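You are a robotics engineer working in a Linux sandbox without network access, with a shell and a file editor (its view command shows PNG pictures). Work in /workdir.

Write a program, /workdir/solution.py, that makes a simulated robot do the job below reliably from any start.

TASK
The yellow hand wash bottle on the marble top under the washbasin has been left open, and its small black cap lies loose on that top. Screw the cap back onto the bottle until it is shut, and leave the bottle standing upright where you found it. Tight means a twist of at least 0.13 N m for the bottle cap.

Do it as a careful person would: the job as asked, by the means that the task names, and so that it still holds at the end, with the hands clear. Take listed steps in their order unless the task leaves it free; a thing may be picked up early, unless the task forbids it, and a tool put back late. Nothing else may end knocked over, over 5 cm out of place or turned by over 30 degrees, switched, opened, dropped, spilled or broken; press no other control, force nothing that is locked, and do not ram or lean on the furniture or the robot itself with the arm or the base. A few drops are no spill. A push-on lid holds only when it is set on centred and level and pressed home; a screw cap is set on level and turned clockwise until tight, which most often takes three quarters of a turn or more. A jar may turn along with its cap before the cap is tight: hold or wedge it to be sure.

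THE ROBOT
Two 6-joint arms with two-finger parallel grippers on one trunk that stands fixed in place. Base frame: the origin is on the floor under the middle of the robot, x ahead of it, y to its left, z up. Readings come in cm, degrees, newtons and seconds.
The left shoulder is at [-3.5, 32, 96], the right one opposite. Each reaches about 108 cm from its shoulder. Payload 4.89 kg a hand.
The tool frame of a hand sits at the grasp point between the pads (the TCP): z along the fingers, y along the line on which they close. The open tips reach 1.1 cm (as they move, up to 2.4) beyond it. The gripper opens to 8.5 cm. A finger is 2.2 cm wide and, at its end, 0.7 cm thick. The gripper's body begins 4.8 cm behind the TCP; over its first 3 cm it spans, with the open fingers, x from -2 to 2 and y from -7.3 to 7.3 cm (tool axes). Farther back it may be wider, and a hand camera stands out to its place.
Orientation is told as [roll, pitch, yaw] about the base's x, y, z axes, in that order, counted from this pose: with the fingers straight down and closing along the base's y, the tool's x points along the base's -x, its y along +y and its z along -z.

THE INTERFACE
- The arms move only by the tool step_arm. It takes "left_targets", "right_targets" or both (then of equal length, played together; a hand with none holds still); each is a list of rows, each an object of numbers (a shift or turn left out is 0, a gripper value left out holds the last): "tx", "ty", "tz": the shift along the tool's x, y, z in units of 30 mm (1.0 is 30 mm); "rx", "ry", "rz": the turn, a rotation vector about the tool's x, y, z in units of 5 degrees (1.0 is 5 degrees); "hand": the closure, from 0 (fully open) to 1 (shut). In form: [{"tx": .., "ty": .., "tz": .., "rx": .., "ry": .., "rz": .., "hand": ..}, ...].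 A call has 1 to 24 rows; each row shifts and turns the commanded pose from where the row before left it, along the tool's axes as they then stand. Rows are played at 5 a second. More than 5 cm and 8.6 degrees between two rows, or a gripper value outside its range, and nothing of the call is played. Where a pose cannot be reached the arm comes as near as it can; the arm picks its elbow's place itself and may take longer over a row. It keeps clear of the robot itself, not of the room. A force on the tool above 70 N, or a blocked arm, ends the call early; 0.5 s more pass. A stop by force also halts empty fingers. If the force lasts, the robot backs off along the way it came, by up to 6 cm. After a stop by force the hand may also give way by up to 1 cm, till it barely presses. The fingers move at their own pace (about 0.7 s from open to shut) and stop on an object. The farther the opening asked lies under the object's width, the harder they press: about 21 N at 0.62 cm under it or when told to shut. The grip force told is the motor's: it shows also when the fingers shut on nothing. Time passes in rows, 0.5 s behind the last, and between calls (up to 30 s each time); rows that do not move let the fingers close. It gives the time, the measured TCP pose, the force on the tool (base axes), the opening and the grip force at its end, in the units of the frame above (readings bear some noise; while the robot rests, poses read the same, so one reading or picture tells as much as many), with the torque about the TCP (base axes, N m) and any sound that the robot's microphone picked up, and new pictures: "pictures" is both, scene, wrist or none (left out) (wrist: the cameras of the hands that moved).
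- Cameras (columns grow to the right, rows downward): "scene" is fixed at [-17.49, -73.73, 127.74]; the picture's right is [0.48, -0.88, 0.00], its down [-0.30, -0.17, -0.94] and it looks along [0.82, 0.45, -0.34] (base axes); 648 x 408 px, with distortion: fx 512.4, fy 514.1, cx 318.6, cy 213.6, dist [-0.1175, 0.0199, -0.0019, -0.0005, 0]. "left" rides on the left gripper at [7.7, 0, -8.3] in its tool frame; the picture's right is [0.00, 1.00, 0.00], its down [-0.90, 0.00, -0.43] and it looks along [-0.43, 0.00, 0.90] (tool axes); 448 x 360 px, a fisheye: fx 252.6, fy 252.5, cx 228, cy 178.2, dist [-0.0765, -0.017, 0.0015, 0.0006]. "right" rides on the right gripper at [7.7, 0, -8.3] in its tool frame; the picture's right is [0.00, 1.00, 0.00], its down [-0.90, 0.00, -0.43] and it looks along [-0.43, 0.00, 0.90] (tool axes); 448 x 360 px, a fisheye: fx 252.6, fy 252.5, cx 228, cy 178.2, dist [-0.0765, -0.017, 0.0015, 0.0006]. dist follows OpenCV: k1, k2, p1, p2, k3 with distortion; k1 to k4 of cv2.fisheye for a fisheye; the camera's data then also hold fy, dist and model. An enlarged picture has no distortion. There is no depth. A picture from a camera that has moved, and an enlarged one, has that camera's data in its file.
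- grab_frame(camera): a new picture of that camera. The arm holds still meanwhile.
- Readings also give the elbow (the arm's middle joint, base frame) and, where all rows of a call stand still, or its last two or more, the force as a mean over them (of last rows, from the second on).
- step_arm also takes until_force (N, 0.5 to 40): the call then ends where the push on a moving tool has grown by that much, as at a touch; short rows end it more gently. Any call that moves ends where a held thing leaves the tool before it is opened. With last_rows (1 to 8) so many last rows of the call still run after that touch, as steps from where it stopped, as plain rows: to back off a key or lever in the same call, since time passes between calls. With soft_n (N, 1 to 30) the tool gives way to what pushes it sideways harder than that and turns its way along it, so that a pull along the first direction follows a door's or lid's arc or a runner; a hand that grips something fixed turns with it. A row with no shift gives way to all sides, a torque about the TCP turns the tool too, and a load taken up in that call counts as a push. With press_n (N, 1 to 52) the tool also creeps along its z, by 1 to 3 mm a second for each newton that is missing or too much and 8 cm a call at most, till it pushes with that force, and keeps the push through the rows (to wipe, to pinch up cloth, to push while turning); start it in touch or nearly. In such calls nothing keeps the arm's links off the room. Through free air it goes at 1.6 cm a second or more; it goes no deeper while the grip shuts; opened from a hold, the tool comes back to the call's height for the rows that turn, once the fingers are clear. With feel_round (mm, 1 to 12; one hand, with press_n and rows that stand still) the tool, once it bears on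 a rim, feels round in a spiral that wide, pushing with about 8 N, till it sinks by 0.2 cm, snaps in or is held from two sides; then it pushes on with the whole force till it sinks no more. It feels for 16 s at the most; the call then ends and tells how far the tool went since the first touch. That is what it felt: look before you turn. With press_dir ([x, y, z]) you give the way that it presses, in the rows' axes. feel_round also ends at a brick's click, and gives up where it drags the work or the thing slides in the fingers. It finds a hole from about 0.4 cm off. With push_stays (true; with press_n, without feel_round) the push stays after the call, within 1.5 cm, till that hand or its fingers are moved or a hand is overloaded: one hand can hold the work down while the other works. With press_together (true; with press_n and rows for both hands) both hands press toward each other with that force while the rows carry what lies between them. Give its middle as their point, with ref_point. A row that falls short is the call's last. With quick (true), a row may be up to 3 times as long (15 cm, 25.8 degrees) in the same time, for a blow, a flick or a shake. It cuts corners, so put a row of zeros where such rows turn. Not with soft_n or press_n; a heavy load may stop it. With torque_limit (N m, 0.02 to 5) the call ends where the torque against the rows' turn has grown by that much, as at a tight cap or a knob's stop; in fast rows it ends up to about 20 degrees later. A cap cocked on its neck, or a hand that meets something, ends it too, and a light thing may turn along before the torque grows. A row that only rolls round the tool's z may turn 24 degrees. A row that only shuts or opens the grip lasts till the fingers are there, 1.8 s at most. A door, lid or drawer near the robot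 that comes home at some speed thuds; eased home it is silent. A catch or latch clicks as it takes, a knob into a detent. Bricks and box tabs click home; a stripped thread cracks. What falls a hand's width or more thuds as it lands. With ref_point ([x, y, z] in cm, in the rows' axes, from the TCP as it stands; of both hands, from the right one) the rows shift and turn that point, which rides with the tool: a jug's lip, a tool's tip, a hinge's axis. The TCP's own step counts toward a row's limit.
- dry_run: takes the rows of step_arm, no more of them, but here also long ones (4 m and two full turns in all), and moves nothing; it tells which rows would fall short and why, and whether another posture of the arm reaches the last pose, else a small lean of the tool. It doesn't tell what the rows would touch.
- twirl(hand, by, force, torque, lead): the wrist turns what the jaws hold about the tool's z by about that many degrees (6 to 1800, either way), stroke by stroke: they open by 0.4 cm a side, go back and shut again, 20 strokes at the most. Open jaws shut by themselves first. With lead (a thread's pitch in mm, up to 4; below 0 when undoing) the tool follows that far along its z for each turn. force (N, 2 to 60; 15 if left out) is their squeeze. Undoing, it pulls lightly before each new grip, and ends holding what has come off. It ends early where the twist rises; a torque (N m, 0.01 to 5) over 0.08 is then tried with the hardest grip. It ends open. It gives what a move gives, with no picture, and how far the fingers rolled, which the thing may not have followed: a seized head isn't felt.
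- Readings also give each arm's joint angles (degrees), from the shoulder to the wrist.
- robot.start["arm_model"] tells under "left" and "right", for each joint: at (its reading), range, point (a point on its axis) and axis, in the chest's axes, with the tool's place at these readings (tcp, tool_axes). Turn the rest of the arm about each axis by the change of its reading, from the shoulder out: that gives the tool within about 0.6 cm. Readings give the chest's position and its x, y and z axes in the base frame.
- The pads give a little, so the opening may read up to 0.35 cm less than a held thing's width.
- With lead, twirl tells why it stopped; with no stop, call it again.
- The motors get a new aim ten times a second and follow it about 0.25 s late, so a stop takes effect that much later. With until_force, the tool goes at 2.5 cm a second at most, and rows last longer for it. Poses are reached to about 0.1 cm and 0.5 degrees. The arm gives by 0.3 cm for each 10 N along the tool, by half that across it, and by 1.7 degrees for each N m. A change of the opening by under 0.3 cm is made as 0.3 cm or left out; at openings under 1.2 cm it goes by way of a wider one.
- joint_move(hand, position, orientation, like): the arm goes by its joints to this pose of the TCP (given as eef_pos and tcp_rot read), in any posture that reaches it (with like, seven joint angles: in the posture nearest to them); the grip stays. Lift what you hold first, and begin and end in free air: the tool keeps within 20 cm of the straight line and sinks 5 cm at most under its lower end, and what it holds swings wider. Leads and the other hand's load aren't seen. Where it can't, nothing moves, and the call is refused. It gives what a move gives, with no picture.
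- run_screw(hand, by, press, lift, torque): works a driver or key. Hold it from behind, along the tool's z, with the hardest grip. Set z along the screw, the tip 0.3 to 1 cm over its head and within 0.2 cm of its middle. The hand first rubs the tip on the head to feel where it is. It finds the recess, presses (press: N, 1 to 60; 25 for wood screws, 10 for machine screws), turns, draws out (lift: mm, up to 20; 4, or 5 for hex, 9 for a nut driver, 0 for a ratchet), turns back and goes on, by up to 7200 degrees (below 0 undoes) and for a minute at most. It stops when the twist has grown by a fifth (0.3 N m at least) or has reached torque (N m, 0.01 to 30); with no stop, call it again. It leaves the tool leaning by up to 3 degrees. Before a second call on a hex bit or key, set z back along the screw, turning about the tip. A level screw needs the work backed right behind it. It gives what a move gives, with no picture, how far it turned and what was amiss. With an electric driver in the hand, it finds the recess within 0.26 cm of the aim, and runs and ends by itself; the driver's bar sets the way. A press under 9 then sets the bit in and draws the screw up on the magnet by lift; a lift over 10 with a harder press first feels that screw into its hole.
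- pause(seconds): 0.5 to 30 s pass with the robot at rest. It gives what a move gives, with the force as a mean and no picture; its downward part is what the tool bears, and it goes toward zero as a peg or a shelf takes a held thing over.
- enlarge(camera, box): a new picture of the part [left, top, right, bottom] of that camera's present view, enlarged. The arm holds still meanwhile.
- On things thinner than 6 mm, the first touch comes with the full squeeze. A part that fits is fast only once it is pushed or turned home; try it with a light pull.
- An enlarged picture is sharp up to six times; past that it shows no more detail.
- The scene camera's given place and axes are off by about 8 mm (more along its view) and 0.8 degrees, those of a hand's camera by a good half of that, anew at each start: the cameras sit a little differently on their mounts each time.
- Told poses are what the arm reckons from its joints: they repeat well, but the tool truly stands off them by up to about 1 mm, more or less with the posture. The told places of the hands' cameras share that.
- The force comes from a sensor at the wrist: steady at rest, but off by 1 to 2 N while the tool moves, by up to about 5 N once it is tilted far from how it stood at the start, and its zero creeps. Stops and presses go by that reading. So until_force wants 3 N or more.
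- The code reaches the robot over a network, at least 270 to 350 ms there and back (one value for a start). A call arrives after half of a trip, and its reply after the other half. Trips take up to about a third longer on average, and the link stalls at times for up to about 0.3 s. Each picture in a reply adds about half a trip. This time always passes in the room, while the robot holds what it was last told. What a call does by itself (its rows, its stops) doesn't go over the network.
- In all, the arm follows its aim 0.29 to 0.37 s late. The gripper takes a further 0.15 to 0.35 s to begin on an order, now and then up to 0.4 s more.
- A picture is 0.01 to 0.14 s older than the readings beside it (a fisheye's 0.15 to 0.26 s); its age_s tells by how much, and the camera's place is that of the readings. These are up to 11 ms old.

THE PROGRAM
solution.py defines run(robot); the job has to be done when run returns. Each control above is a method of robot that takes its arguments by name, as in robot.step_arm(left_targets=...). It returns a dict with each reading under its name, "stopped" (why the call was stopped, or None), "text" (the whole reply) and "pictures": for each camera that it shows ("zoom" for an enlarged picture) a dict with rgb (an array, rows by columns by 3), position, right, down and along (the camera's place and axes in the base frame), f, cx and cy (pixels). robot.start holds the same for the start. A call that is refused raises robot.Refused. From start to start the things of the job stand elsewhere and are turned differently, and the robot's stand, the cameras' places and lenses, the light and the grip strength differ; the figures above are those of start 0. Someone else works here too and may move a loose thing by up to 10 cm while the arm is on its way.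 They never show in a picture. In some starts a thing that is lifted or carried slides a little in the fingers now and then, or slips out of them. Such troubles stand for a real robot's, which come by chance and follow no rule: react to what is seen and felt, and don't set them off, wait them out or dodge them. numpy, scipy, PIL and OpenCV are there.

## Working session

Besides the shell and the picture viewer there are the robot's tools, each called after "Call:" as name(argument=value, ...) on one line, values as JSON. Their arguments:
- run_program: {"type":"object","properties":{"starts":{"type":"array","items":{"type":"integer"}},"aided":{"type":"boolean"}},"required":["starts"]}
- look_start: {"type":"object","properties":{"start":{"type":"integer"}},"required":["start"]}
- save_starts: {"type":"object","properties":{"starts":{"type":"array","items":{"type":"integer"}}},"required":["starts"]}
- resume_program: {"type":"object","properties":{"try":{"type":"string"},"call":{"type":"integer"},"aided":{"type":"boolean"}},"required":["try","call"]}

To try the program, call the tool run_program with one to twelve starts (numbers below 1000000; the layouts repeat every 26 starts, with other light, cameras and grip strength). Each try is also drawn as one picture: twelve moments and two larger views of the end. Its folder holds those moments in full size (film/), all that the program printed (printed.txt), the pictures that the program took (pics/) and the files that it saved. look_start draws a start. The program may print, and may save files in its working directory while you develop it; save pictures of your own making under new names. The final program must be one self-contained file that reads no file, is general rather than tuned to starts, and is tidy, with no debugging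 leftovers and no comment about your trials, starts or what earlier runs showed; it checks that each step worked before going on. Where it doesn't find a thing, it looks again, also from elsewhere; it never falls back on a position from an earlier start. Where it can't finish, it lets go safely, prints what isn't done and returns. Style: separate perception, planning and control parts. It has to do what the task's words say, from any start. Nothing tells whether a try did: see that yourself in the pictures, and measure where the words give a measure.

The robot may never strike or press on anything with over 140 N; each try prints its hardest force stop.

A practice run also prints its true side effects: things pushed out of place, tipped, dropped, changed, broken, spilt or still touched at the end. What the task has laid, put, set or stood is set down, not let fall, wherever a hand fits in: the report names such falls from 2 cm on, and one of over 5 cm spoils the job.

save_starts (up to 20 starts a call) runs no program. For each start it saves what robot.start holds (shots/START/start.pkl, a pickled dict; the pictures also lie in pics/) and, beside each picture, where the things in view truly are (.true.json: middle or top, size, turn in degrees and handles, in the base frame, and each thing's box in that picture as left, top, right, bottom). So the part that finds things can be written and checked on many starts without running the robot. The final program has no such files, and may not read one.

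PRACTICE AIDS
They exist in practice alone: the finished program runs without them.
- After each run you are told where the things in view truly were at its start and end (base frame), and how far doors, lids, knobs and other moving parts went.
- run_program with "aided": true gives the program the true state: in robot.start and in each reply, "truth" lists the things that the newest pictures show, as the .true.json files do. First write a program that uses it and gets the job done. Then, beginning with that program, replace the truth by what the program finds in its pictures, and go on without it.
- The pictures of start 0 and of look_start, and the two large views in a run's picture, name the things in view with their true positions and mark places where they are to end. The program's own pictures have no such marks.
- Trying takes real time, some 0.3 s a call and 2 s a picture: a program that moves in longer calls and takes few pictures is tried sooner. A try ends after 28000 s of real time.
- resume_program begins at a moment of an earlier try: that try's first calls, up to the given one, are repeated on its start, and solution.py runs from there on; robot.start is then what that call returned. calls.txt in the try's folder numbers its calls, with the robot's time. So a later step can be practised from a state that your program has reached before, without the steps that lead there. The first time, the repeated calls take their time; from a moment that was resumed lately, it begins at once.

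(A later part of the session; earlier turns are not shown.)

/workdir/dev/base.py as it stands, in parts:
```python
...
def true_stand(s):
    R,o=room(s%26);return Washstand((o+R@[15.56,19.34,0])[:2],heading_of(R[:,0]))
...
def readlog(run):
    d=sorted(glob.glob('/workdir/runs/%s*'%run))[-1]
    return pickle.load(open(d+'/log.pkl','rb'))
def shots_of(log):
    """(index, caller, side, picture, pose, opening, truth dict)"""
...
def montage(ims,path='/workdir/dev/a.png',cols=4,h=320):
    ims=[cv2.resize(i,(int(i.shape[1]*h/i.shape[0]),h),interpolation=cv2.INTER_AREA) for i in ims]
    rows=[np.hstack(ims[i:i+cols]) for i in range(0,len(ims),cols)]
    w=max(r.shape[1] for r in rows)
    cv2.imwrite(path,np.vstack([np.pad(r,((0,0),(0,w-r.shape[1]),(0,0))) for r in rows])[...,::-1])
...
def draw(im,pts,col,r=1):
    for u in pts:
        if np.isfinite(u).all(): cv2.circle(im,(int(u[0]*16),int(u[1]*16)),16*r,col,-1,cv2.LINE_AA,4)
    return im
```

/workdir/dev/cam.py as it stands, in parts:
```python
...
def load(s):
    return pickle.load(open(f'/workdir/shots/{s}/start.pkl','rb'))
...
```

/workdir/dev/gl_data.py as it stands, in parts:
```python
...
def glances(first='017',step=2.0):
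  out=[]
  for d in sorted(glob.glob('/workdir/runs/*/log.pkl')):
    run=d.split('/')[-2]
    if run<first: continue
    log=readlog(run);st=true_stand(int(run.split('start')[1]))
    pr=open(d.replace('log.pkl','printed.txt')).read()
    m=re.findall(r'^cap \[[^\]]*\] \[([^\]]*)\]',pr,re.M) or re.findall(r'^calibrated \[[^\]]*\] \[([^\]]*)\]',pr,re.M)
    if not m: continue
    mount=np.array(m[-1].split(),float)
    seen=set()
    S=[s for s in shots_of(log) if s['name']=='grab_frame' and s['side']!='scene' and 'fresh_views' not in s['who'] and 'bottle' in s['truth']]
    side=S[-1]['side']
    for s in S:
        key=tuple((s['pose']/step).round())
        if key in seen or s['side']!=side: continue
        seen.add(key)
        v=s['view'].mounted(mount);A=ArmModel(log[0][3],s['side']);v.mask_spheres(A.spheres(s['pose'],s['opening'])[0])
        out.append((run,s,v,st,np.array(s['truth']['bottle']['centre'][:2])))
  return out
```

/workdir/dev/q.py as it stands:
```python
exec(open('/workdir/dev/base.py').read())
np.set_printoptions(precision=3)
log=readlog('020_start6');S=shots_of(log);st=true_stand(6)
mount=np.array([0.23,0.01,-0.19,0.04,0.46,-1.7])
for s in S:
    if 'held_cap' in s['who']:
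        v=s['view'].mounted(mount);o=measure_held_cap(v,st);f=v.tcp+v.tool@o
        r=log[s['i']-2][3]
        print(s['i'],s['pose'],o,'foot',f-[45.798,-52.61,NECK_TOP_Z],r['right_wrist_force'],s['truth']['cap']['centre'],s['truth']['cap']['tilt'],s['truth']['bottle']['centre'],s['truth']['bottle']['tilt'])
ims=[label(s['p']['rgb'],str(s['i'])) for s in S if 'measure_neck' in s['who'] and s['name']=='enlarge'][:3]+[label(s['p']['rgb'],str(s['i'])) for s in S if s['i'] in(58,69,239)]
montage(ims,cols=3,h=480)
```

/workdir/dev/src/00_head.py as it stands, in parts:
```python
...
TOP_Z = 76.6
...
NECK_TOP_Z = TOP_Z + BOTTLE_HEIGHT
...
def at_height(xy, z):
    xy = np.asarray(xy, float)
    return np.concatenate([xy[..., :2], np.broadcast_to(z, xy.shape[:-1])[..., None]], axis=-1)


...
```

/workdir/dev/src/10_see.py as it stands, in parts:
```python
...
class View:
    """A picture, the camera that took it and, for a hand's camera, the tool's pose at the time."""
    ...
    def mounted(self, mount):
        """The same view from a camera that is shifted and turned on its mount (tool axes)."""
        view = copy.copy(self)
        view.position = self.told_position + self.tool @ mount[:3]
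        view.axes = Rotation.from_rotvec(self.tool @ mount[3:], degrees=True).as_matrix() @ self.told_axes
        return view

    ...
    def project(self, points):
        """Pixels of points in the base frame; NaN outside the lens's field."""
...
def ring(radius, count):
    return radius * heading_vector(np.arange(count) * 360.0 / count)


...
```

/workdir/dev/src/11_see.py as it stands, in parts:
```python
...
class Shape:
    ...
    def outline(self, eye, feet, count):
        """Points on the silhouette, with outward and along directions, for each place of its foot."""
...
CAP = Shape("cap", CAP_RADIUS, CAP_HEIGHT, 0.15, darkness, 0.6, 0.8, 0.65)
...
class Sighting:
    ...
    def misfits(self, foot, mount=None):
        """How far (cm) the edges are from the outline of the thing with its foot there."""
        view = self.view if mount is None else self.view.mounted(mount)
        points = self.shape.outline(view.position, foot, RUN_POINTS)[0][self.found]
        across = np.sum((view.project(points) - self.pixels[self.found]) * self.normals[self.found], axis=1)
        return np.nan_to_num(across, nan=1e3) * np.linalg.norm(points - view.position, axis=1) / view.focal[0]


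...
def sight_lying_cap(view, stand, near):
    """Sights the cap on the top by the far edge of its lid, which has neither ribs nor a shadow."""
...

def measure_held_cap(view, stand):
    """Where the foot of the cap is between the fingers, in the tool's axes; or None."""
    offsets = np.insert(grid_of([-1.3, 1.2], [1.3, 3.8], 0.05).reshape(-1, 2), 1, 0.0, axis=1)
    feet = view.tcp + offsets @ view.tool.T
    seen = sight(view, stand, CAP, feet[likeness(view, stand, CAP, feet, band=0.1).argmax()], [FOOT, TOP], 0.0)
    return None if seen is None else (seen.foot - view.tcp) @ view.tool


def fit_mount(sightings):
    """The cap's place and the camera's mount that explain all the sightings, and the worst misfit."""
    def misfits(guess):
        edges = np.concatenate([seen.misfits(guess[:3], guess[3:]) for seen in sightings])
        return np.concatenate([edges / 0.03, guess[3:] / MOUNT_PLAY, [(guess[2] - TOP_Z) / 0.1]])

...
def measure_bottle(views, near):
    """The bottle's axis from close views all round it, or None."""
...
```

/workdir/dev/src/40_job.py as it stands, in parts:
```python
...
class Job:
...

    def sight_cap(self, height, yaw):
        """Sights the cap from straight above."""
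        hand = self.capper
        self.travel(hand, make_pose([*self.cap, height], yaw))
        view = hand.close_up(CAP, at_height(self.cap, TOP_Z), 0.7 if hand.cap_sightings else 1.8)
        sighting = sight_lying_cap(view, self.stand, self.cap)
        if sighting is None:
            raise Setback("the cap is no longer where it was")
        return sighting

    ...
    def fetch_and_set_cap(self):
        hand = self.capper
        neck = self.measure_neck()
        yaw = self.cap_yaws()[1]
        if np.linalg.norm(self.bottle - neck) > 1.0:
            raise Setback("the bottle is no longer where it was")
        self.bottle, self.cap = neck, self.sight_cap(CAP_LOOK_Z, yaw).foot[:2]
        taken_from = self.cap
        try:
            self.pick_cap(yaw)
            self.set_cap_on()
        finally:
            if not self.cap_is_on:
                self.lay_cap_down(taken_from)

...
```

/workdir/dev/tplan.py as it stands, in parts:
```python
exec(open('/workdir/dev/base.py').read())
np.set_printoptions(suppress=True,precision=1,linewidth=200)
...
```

View /workdir/dev/a.png

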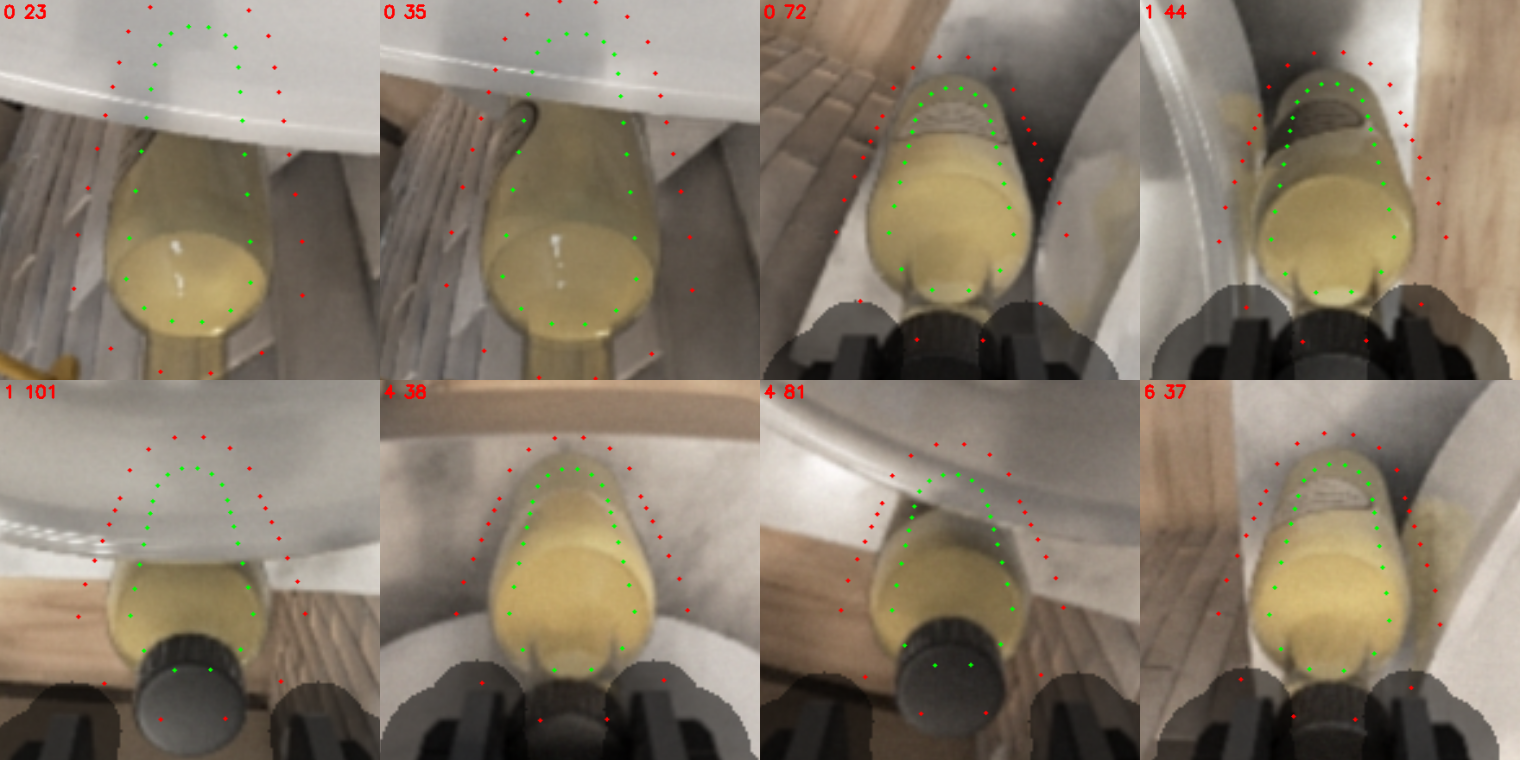

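```bash
cd /workdir; sed -i "s/r=log\[s\['i'\]-2\]\[3\]/r=log[s['i']-1][3]/" dev/q.py; python dev/q.py
```

```text
53 [ 38.9   -45.91   80.74   -0.052  -0.086 -31.   ] [-0.012  0.063  2.685] foot [ -6.851   6.745 -15.345] [-0.2, -0.2, -0.9] [38.9, -45.9, 78.9] 0 [45.8, -52.7, 85.0] 0
58 [ 45.74  -52.64   97.1    -0.076  -0.21  -46.4  ] [0.023 0.089 2.685] foot [0.001 0.045 1.015] [0.3, 0.2, 0.2] [45.7, -52.6, 95.2] 0 [45.8, -52.7, 85.0] 0
69 [ 45.75  -52.64   95.95   -0.076  -0.21  -46.4  ] [0.025 0.06  2.672] foot [-0.012  0.026 -0.122] [0.1, -0.4, 0.0] [45.7, -52.6, 94.1] 0 [45.8, -52.7, 85.0] 0
78 [ 45.77  -52.74   95.95   -0.007  -0.283 -46.4  ] [0.012 0.075 2.65 ] foot [ 0.031 -0.07  -0.1  ] [-0.2, -0.1, -0.5] [45.8, -52.7, 94.1] 0 [45.8, -52.7, 85.0] 0
83 [ 45.83  -52.65   95.98   -0.076  -0.21  -46.4  ] [0.031 0.037 2.67 ] foot [ 0.048  0.004 -0.09 ] [0.4, -0.2, 0.2] [45.8, -52.6, 94.1] 0 [45.8, -52.7, 85.0] 0
90 [ 45.7   -52.67   95.98   -0.076  -0.21  -46.4  ] [0.018 0.067 2.678] foot [-0.052 -0.005 -0.098] [0.4, -0.3, 0.3] [45.7, -52.6, 94.1] 0 [45.8, -52.7, 85.0] 0
103 [ 45.74  -52.54   95.98   -0.076  -0.21  -46.4  ] [0.033 0.054 2.69 ] foot [-0.032  0.128 -0.11 ] [0.0, 0.3, 0.4] [45.7, -52.5, 94.1] 0 [45.8, -52.7, 85.0] 0
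108 [ 45.82  -52.59   95.97   -0.076  -0.21  -46.4  ] [0.023 0.082 2.663] foot [ 0.075  0.089 -0.093] [0.6, 0.3, 0.3] [45.8, -52.5, 94.1] 0 [45.8, -52.7, 85.0] 0
118 [ 45.67  -52.78   95.97   -0.076  -0.21  -46.4  ] [0.039 0.073 2.673] foot [-0.092 -0.095 -0.103] [0.7, -0.1, 0.2] [45.7, -52.7, 94.1] 0 [45.8, -52.7, 85.0] 0
124 [ 45.64  -52.61   95.99   -0.076  -0.21  -46.4  ] [0.021 0.068 2.693] foot [-0.113  0.058 -0.103] [-0.1, -0.5, 0.3] [45.6, -52.6, 94.1] 0 [45.8, -52.7, 85.0] 0
137 [ 45.87  -52.68   95.99   -0.076  -0.21  -46.4  ] [0.041 0.03  2.701] foot [ 0.075 -0.024 -0.111] [-0.1, 0.1, 0.3] [45.8, -52.6, 94.1] 0 [45.8, -52.7, 85.0] 0
150 [ 45.99  -52.62   95.98   -0.076  -0.21  -46.4  ] [0.034 0.061 2.662] foot [ 0.223  0.053 -0.081] [-0.2, 0.2, 0.5] [46.0, -52.6, 94.1] 0 [45.8, -52.7, 85.0] 0
155 [ 45.75  -52.81   95.97   -0.076  -0.21  -46.4  ] [0.003 0.08  2.683] foot [ 0.018 -0.146 -0.113] [0.1, -0.3, 0.8] [45.7, -52.8, 94.1] 0 [45.8, -52.7, 85.0] 0
168 [ 45.92  -52.72   95.99   -0.076  -0.21  -46.4  ] [0.03  0.072 2.691] foot [ 0.164 -0.042 -0.101] [0.0, 0.2, 0.3] [45.9, -52.7, 94.1] 0 [45.8, -52.7, 85.0] 0
173 [ 45.62  -52.71   95.97   -0.076  -0.21  -46.4  ] [0.024 0.06  2.664] foot [-0.141 -0.045 -0.094] [0.0, -0.1, 0.3] [45.6, -52.7, 94.1] 0 [45.8, -52.7, 85.0] 0
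180 [ 45.82  -52.48   95.98   -0.076  -0.21  -46.4  ] [0.036 0.061 2.675] foot [ 0.051  0.194 -0.095] [0.2, -0.2, 0.9] [45.8, -52.4, 94.1] 0 [45.8, -52.7, 85.0] 0
212 [ 38.88  -45.94   80.7    -0.137  -0.034 -31.   ] [0.004 0.051 2.683] foot [ -6.894   6.709 -15.383] [-0.1, 0.0, -0.4] [38.9, -45.9, 78.8] 0 [45.8, -52.7, 85.0] 0
217 [ 45.77  -52.65   97.09   -0.148  -0.279 -46.4  ] [-0.015  0.051  2.661] foot [ 0.032 -0.022  1.029] [0.2, 0.6, -0.1] [45.8, -52.6, 95.2] 1 [45.8, -52.7, 85.0] 0
229 [ 45.75  -52.65   95.96   -0.148  -0.279 -46.4  ] [0.021 0.073 2.664] foot [ 0.004  0.019 -0.104] [-0.1, -0.9, 0.5] [45.8, -52.6, 94.1] 1 [45.8, -52.7, 85.0] 0
234 [ 45.72  -52.72   95.97   -0.148  -0.279 -46.4  ] [0.03  0.065 2.665] foot [-0.039 -0.05  -0.095] [0.1, -0.3, 0.3] [45.7, -52.7, 94.1] 1 [45.8, -52.7, 85.0] 0
239 [ 45.85  -52.75   95.15   -0.076  -0.21  -46.4  ] [0.018 0.066 2.673] foot [ 0.098 -0.085 -0.923] [0.2, -0.1, 0.2] [45.8, -52.7, 93.3] 1 [45.9, -52.7, 85.0] 0
```

View /workdir/dev/a.png

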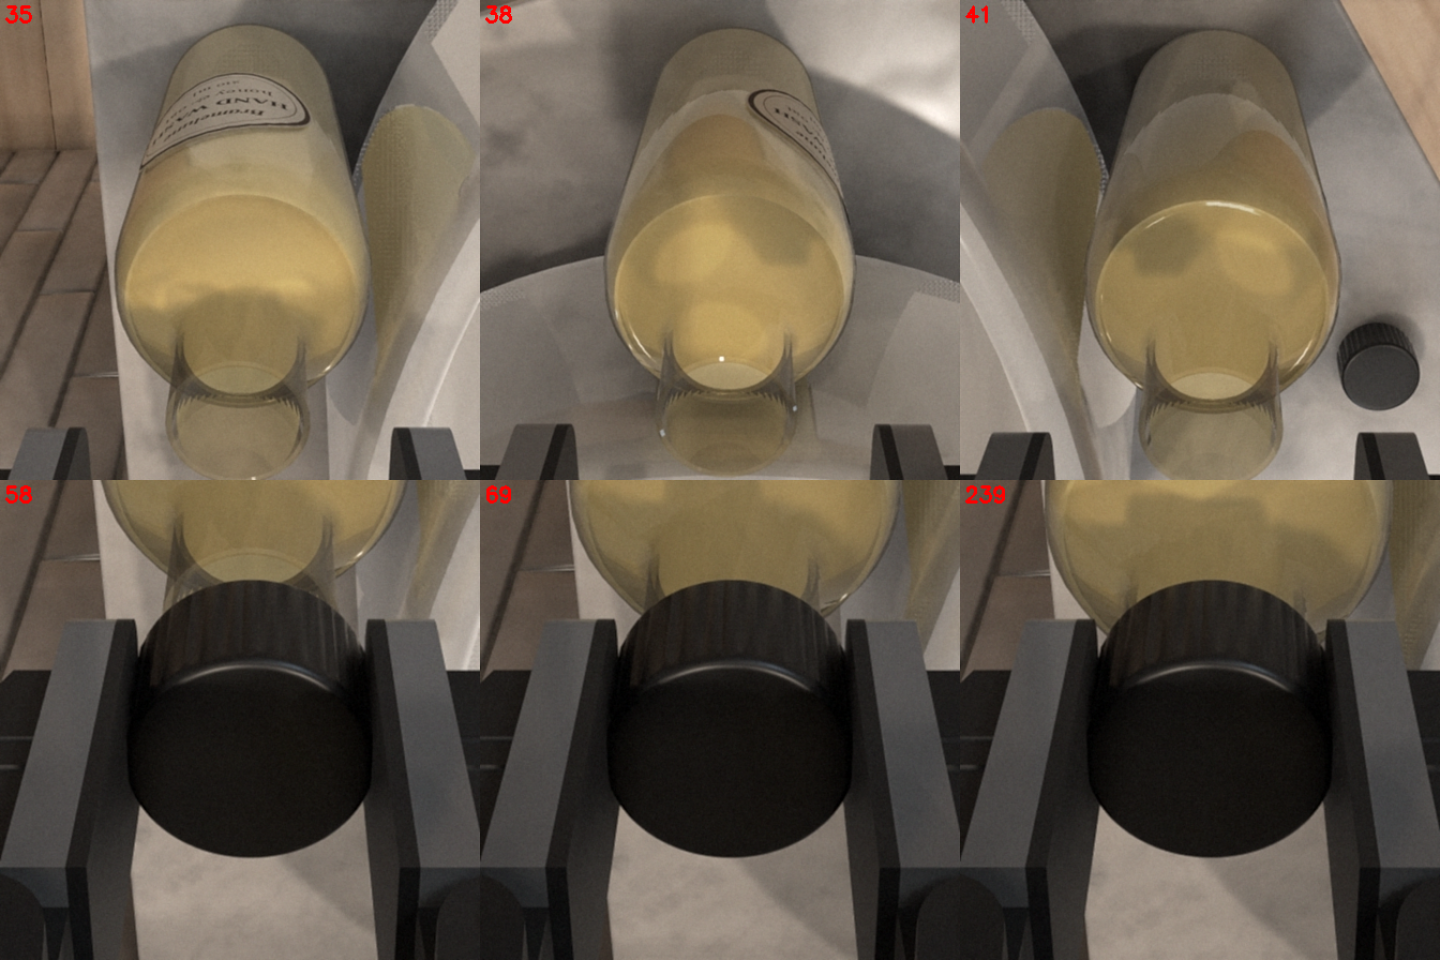

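```bash
cd /workdir; cat > dev/fine_data.py <<'E'
exec(open('/workdir/dev/base.py').read())
np.set_printoptions(precision=3)
def fine_runs(first='017'):
    out=[]
    for d in sorted(glob.glob('/workdir/runs/*/log.pkl')):
        run=d.split('/')[-2]
        if run<first: continue
        cache=d.replace('log.pkl','fine.pkl')
        if not os.path.exists(cache):
            S=[s for s in shots_of(readlog(run)) if s['name']=='enlarge']
            pickle.dump([{k:v for k,v in s.items() if k!='view'} for s in S],open(cache,'wb'))
        S=pickle.load(open(cache,'rb'))
        if not S: continue
        side=S[-1]['side'];S=[s for s in S if s['side']==side]
        for s in S: s['view']=View(s['p'],s['pose'])
        caps=[s for s in S if 'sight_cap' in s['who']][:6]
        neck=[s for s in S if 'measure_neck' in s['who']][:3]
        held=[s for s in S if 'held_cap' in s['who'] and s['pose'][2]>90]
        if len(caps)==6 and len(neck)==3: out.append(dict(run=run,st=true_stand(int(run.split('start')[1])),caps=caps,neck=neck,held=held))
    return out
E
cat > dev/q.py <<'E'
exec(open('/workdir/dev/fine_data.py').read())
for R in fine_runs('019'):
    st=R['st'];xy=np.array(R['caps'][0]['truth']['cap']['centre'][:2])
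    sg=[sight_lying_cap(s['view'],st,xy) for s in R['caps']]
    tb=np.array(R['neck'][0]['truth']['bottle']['centre'][:2])
    print(R['run'])
    for nm,sub in (('hi',sg[:3]),('all',sg)):
        c,m,e=fit_mount(sub)
        ax=measure_bottle([s['view'].mounted(m) for s in R['neck']],tb)
        v=R['held'][-1]['view'].mounted(m);o=measure_held_cap(v,st);f=v.tcp+v.tool@o
        print('  ',nm,c,m.round(2),'neck',ax,'seat-neck',f[:2]-ax,'z %.2f'%(f[2]-NECK_TOP_Z),'misf',np.array([np.abs(s.misfits(at_height(c,TOP_Z),m)).mean() for s in sg]))
E
python dev/q.py
```

```text
019_start2
   hi [69.944  0.046] [ 0.16 -0.15  0.36  0.06  0.04  0.04] neck [82.74  -1.588] seat-neck [-0.039  0.02 ] z -0.84 misf [0.003 0.005 0.006 0.054 0.055 0.057]
   all [69.942  0.04 ] [0.08 0.   0.3  0.28 0.24 0.41] neck [82.7   -1.604] seat-neck [-0.071 -0.006] z -0.81 misf [0.005 0.005 0.008 0.01  0.008 0.01 ]
019_start4
   hi [54.966 -0.018] [-0.58 -0.05  0.47 -0.16 -0.21  0.02] neck [70.156 -1.428] seat-neck [ 0.143 -0.006] z -0.79 misf [0.007 0.004 0.006 0.037 0.043 0.035]
   all [54.963 -0.022] [-0.73 -0.04  0.45 -0.12  0.08 -0.07] neck [70.156 -1.428] seat-neck [ 0.049 -0.011] z -0.80 misf [0.006 0.006 0.008 0.005 0.008 0.015]
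019_start6
   hi [ 38.942 -45.908] [ 0.37  0.02 -0.18 -0.44  0.16 -0.01] neck [ 45.868 -52.64 ] seat-neck [ 0.098 -0.068] z -0.84 misf [0.011 0.01  0.012 0.085 0.086 0.094]
   all [ 38.943 -45.91 ] [ 0.25  0.22 -0.26 -0.02  0.43 -0.01] neck [ 45.788 -52.624] seat-neck [ 0.038 -0.045] z -0.80 misf [0.015 0.01  0.009 0.007 0.005 0.012]
019_start7
   hi [ 45.924 -45.9  ] [ 0.1  -0.13 -0.13  0.03  0.08  0.02] neck [ 57.62  -59.716] seat-neck [0.012 0.008] z -0.88 misf [0.005 0.003 0.005 0.016 0.037 0.019]
   all [ 45.932 -45.9  ] [ 0.12 -0.14 -0.14  0.16  0.06 -0.54] neck [ 57.604 -59.7  ] seat-neck [ 0.004 -0.047] z -0.87 misf [0.007 0.005 0.01  0.012 0.013 0.018]
020_start2
   hi [70.061  0.046] [-0.01  0.33 -0.25 -0.31 -0.17 -0.06] neck [80.076 -1.488] seat-neck [ 0.005 -0.04 ] z -0.94 misf [0.006 0.004 0.006 0.026 0.045 0.039]
   all [70.065  0.028] [ 0.04  0.25 -0.31 -0.16 -0.22 -1.22] neck [80.044 -1.48 ] seat-neck [-0.003 -0.001] z -0.87 misf [0.007 0.003 0.006 0.007 0.01  0.006]
020_start3
   hi [64.906 -4.928] [-0.05 -0.    0.68 -0.01 -0.11 -0.06] neck [78.508 -6.416] seat-neck [-0.108  0.043] z -0.72 misf [0.009 0.007 0.012 0.026 0.007 0.017]
   all [64.909 -4.928] [-0.18 -0.05  0.75 -0.1   0.12 -0.09] neck [78.524 -6.408] seat-neck [-0.02   0.025] z -0.81 misf [0.009 0.009 0.012 0.01  0.013 0.01 ]
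020_start5
   hi [59.97  10.106] [ 0.13  0.32  0.52 -0.01  0.29  0.  ] neck [78.972  8.552] seat-neck [-0.116  0.022] z -0.78 misf [0.008 0.004 0.003 0.054 0.042 0.045]
   all [59.985 10.106] [-0.    0.1   0.47 -0.2   0.57 -0.95] neck [79.004  8.552] seat-neck [-0.045  0.002] z -0.77 misf [0.01  0.005 0.004 0.013 0.018 0.005]
020_start6
   hi [ 38.92 -45.89] [ 0.19  0.26 -0.24  0.08  0.55 -0.05] neck [ 45.788 -52.6  ] seat-neck [ 0.13  -0.101] z -0.89 misf [0.009 0.013 0.007 0.031 0.03  0.027]
   all [ 38.923 -45.911] [ 0.23 -0.   -0.19  0.04  0.47 -1.75] neck [ 45.796 -52.6  ] seat-neck [ 0.098 -0.097] z -0.92 misf [0.003 0.021 0.005 0.014 0.007 0.026]
```

```bash
cd /workdir; cat > dev/q.py <<'E'
exec(open('/workdir/dev/fine_data.py').read())
R=[r for r in fine_runs('020') if r['run']=='020_start6'][0]
m=np.array([0.23,0.0,-0.19,0.04,0.47,-1.75]);ims=[]
for s in R['neck']:
    v=s['view'].mounted(m);im=s['p']['rgb'];print(im.shape,s['pose'],v.focal)
    k=1000/im.shape[0];im=cv2.resize(im,None,fx=k,fy=k,interpolation=cv2.INTER_CUBIC)
    im=np.clip((im.astype(float)-40)*1.6,0,255).astype(np.uint8)
    for c,col in (([45.796,-52.6],(255,0,0)),([45.90,-52.71],(0,255,0))):
        for r,z in ((1.0,NECK_TOP_Z),(2.4,TOP_Z+11.7),(2.4,TOP_Z+8)):
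            draw(im,(v.project(at_height(c+ring(r,36),z))+.5)*k-.5,col,1)
    ims.append(im[100:,200:830])
montage(ims,cols=3,h=900)
E
python dev/q.py
```

```text
(448, 448, 3) [ 45.81  -52.65   97.05    0.003   0.141 -46.4  ] [961.1 961.1]
(448, 448, 3) [ 45.81  -52.64   97.04   -0.048   0.088  28.4  ] [941.7 941.7]
(448, 448, 3) [ 45.81  -52.63   97.04   -0.047   0.194 103.5  ] [959.9 959.9]
```

View /workdir/dev/a.png

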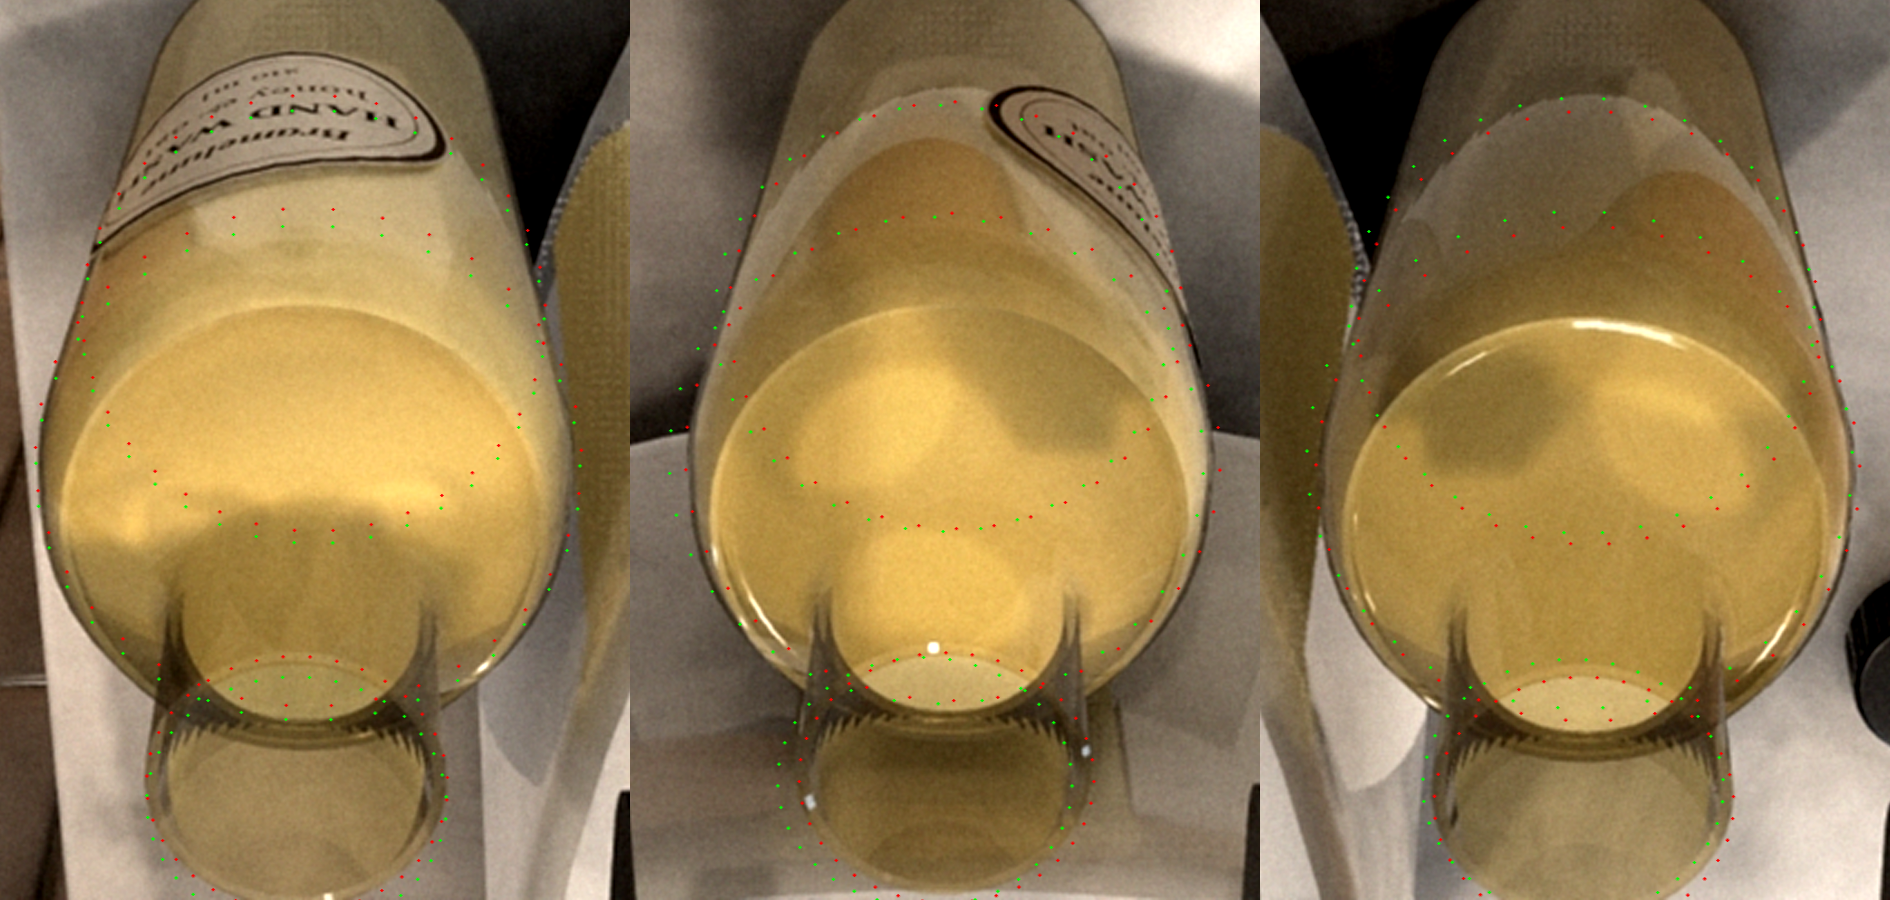

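```bash
cd /workdir; cat > dev/q.py <<'E'
exec(open('/workdir/dev/fine_data.py').read())
R=[r for r in fine_runs('020') if r['run']=='020_start6'][0]
m=np.array([0.23,0.0,-0.19,0.04,0.47,-1.75]);ims=[]
for s in [h for h in R['held'] if h['i'] in (58,239)]:
    v=s['view'].mounted(m);im=s['p']['rgb'];print(im.shape,s['pose'],v.focal)
    k=950/im.shape[0];im=cv2.resize(im,None,fx=k,fy=k,interpolation=cv2.INTER_CUBIC)
    im=(255*(im/255.)**.55).astype(np.uint8)
    o=measure_held_cap(v,R['st']);f=v.tcp+v.tool@o
    draw(im,(v.project(CAP.outline(v.position,f,30)[0])+.5)*k-.5,(0,255,0),1)
    draw(im,(v.project(at_height(f[:2]+ring(1.205-.1,48),f[2]+1.43))+.5)*k-.5,(0,0,255),1)
    for r,z in ((1.0,NECK_TOP_Z),(2.4,TOP_Z+11.7)):
        draw(im,(v.project(at_height([45.796,-52.61]+ring(r,72),z))+.5)*k-.5,(255,0,0),1)
    ims.append(im)
montage(ims,cols=3,h=950)
for R in fine_runs('019'):
    xy=np.array(R['caps'][0]['truth']['cap']['centre'][:2])
    m=fit_mount([sight_lying_cap(s['view'],R['st'],xy) for s in R['caps']])[1]
    print(R['run'],[measure_held_cap(s['view'].mounted(m),R['st']).round(2).tolist() for s in R['held'][:2]])
E
python dev/q.py
```

```text
(448, 448, 3) [ 45.74  -52.64   97.1    -0.076  -0.21  -46.4  ] [1181.3 1181.3]
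(448, 448, 3) [ 45.85  -52.75   95.15   -0.076  -0.21  -46.4  ] [1181.3 1181.3]
019_start2 [[-0.18, 0.03, 2.54], [-0.21, 0.06, 2.56]]
019_start4 [[-0.25, 0.0, 2.73], [-0.23, 0.0, 2.71]]
019_start6 [[0.02, -0.05, 2.47], [0.02, -0.06, 2.48]]
019_start7 [[-0.2, -0.05, 2.68], [-0.16, -0.02, 2.64]]
020_start2 [[-0.06, 0.01, 2.6], [-0.06, 0.01, 2.59]]
020_start3 [[0.0, 0.06, 2.71], [0.0, 0.07, 2.7]]
020_start5 [[-0.03, 0.08, 2.6], [-0.0, 0.09, 2.52]]
020_start6 [[0.02, 0.09, 2.68], [0.03, 0.06, 2.67]]
```

View /workdir/dev/a.png

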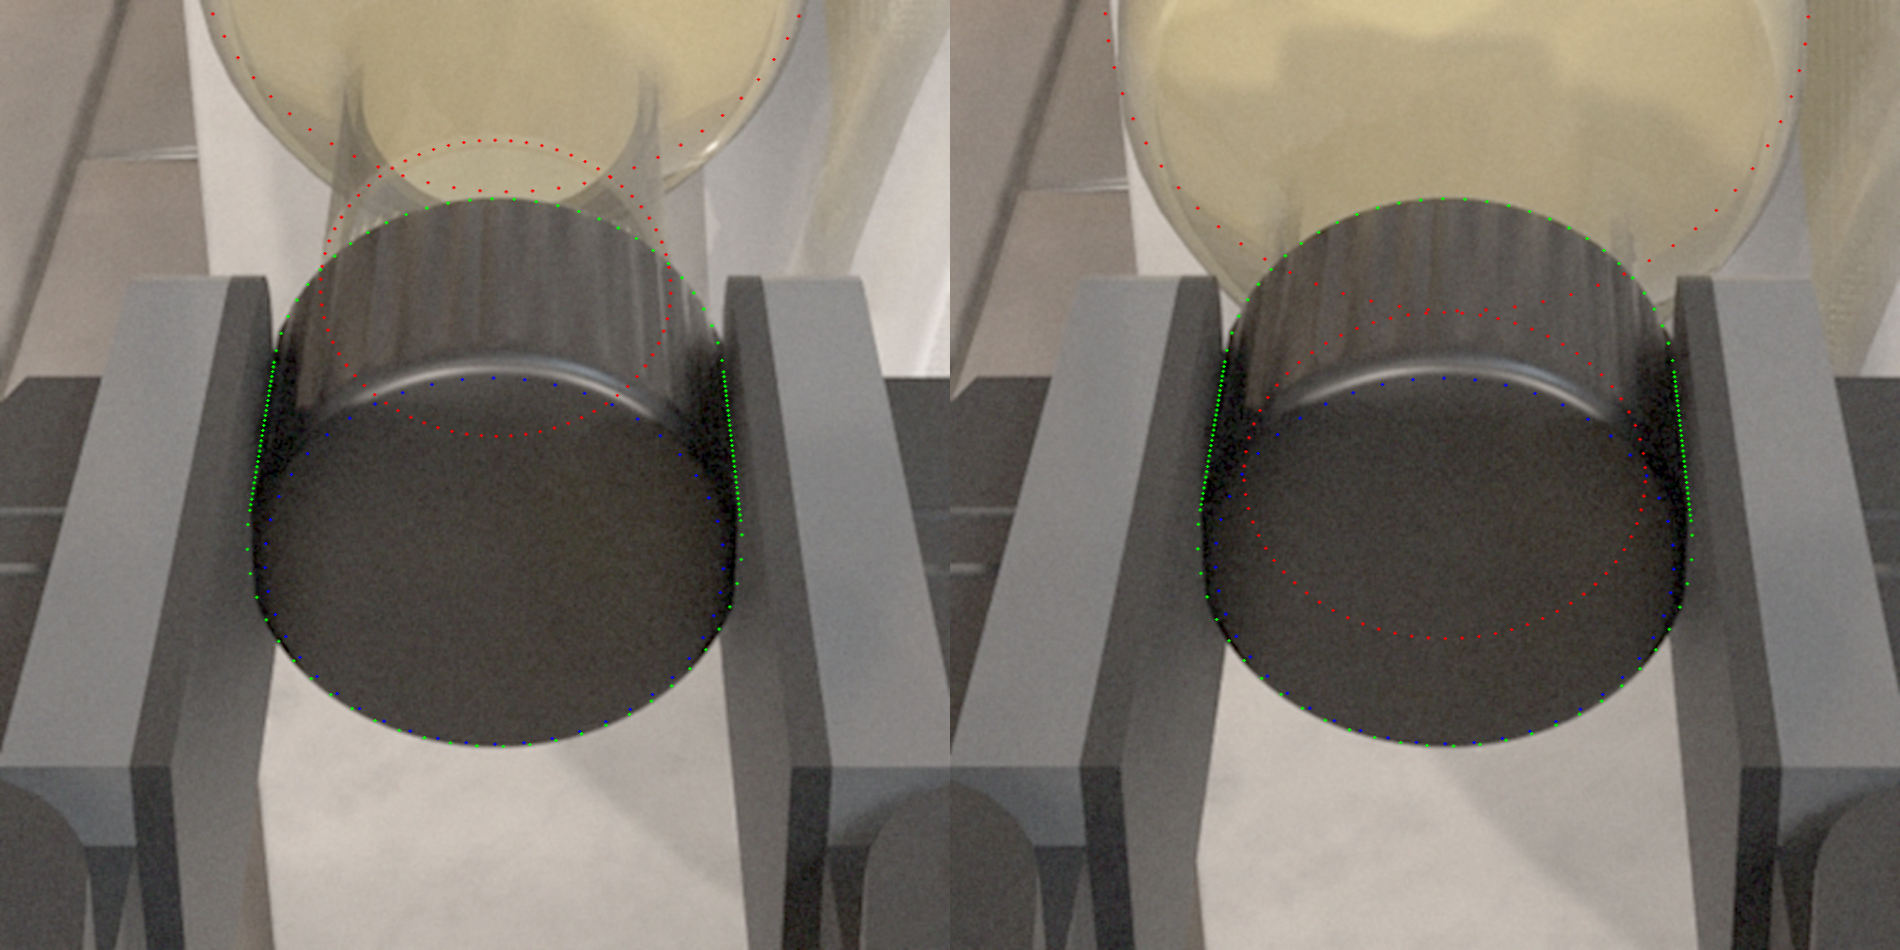

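```bash
cd /workdir; cat > dev/q.py <<'E'
exec(open('/workdir/dev/fine_data.py').read())
R=[r for r in fine_runs('020') if r['run']=='020_start6'][0]
ims=[]
xy=np.array(R['caps'][0]['truth']['cap']['centre'][:2])
sg=[sight_lying_cap(s['view'],R['st'],xy) for s in R['caps']]
c,m,e=fit_mount(sg)
for s,g in zip(R['caps'],sg):
    v=s['view'].mounted(m);im=s['p']['rgb'];f=at_height(c,TOP_Z)
    u=v.project(f+[0,0,.8]);h=int(v.focal[0]*1.9/np.linalg.norm(f-v.position));x0,y0=(u-h).astype(int)
    x0=max(x0,0);y0=max(y0,0)
    im=im[y0:y0+2*h,x0:x0+2*h];k=560/im.shape[0];im=cv2.resize(im,None,fx=k,fy=k,interpolation=cv2.INTER_CUBIC)
    im=(255*(im/255.)**.55).astype(np.uint8)
    T=lambda p:(p-[x0,y0]+.5)*k-.5
    draw(im,T(v.project(CAP.outline(v.position,f,30)[0])),(0,255,0),1)
    draw(im,T(g.pixels[g.found]),(255,0,0),1)
    ims.append(im);print(s['i'],s['pose'],g.found.sum(),g.foot,g.misfits(f,m)[::5].round(3))
montage(ims,cols=3,h=560)
E
python dev/q.py
```

```text
8 [  39.36  -46.2    97.1     0.      0.   -150.4 ] 50 [ 38.465 -45.907  76.596] [ 0.001  0.002  0.003  0.002  0.005 -0.002 -0.003 -0.005 -0.003  0.002]
11 [ 39.36  -46.18   97.1     0.086  -0.051 -30.8  ] 50 [ 39.135 -46.283  76.595] [0.002 0.008 0.021 0.026 0.031 0.034 0.031 0.025 0.019 0.01 ]
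14 [ 39.35  -46.16   97.08    0.001   0.1    89.4  ] 50 [ 39.162 -45.483  76.597] [-0.001 -0.001 -0.003 -0.003 -0.004 -0.016 -0.009 -0.006 -0.001  0.001]
23 [ 38.91  -46.05   81.2    -0.122   0.072 -75.7  ] 50 [ 38.802 -46.317  76.406] [ 0.024  0.023  0.021  0.019  0.018  0.015  0.007  0.006 -0.002 -0.009]
26 [ 38.9   -46.04   81.19   -0.137  -0.034 -30.9  ] 50 [ 39.137 -46.299  76.404] [ 0.021  0.016  0.01   0.008  0.003  0.001 -0.003 -0.005 -0.008 -0.005]
29 [ 38.89 -46.04  81.19   0.     0.    14.2 ] 50 [ 39.332 -46.085  76.405] [-0.027 -0.021 -0.009  0.004  0.015  0.026  0.034  0.04   0.042  0.042]
```

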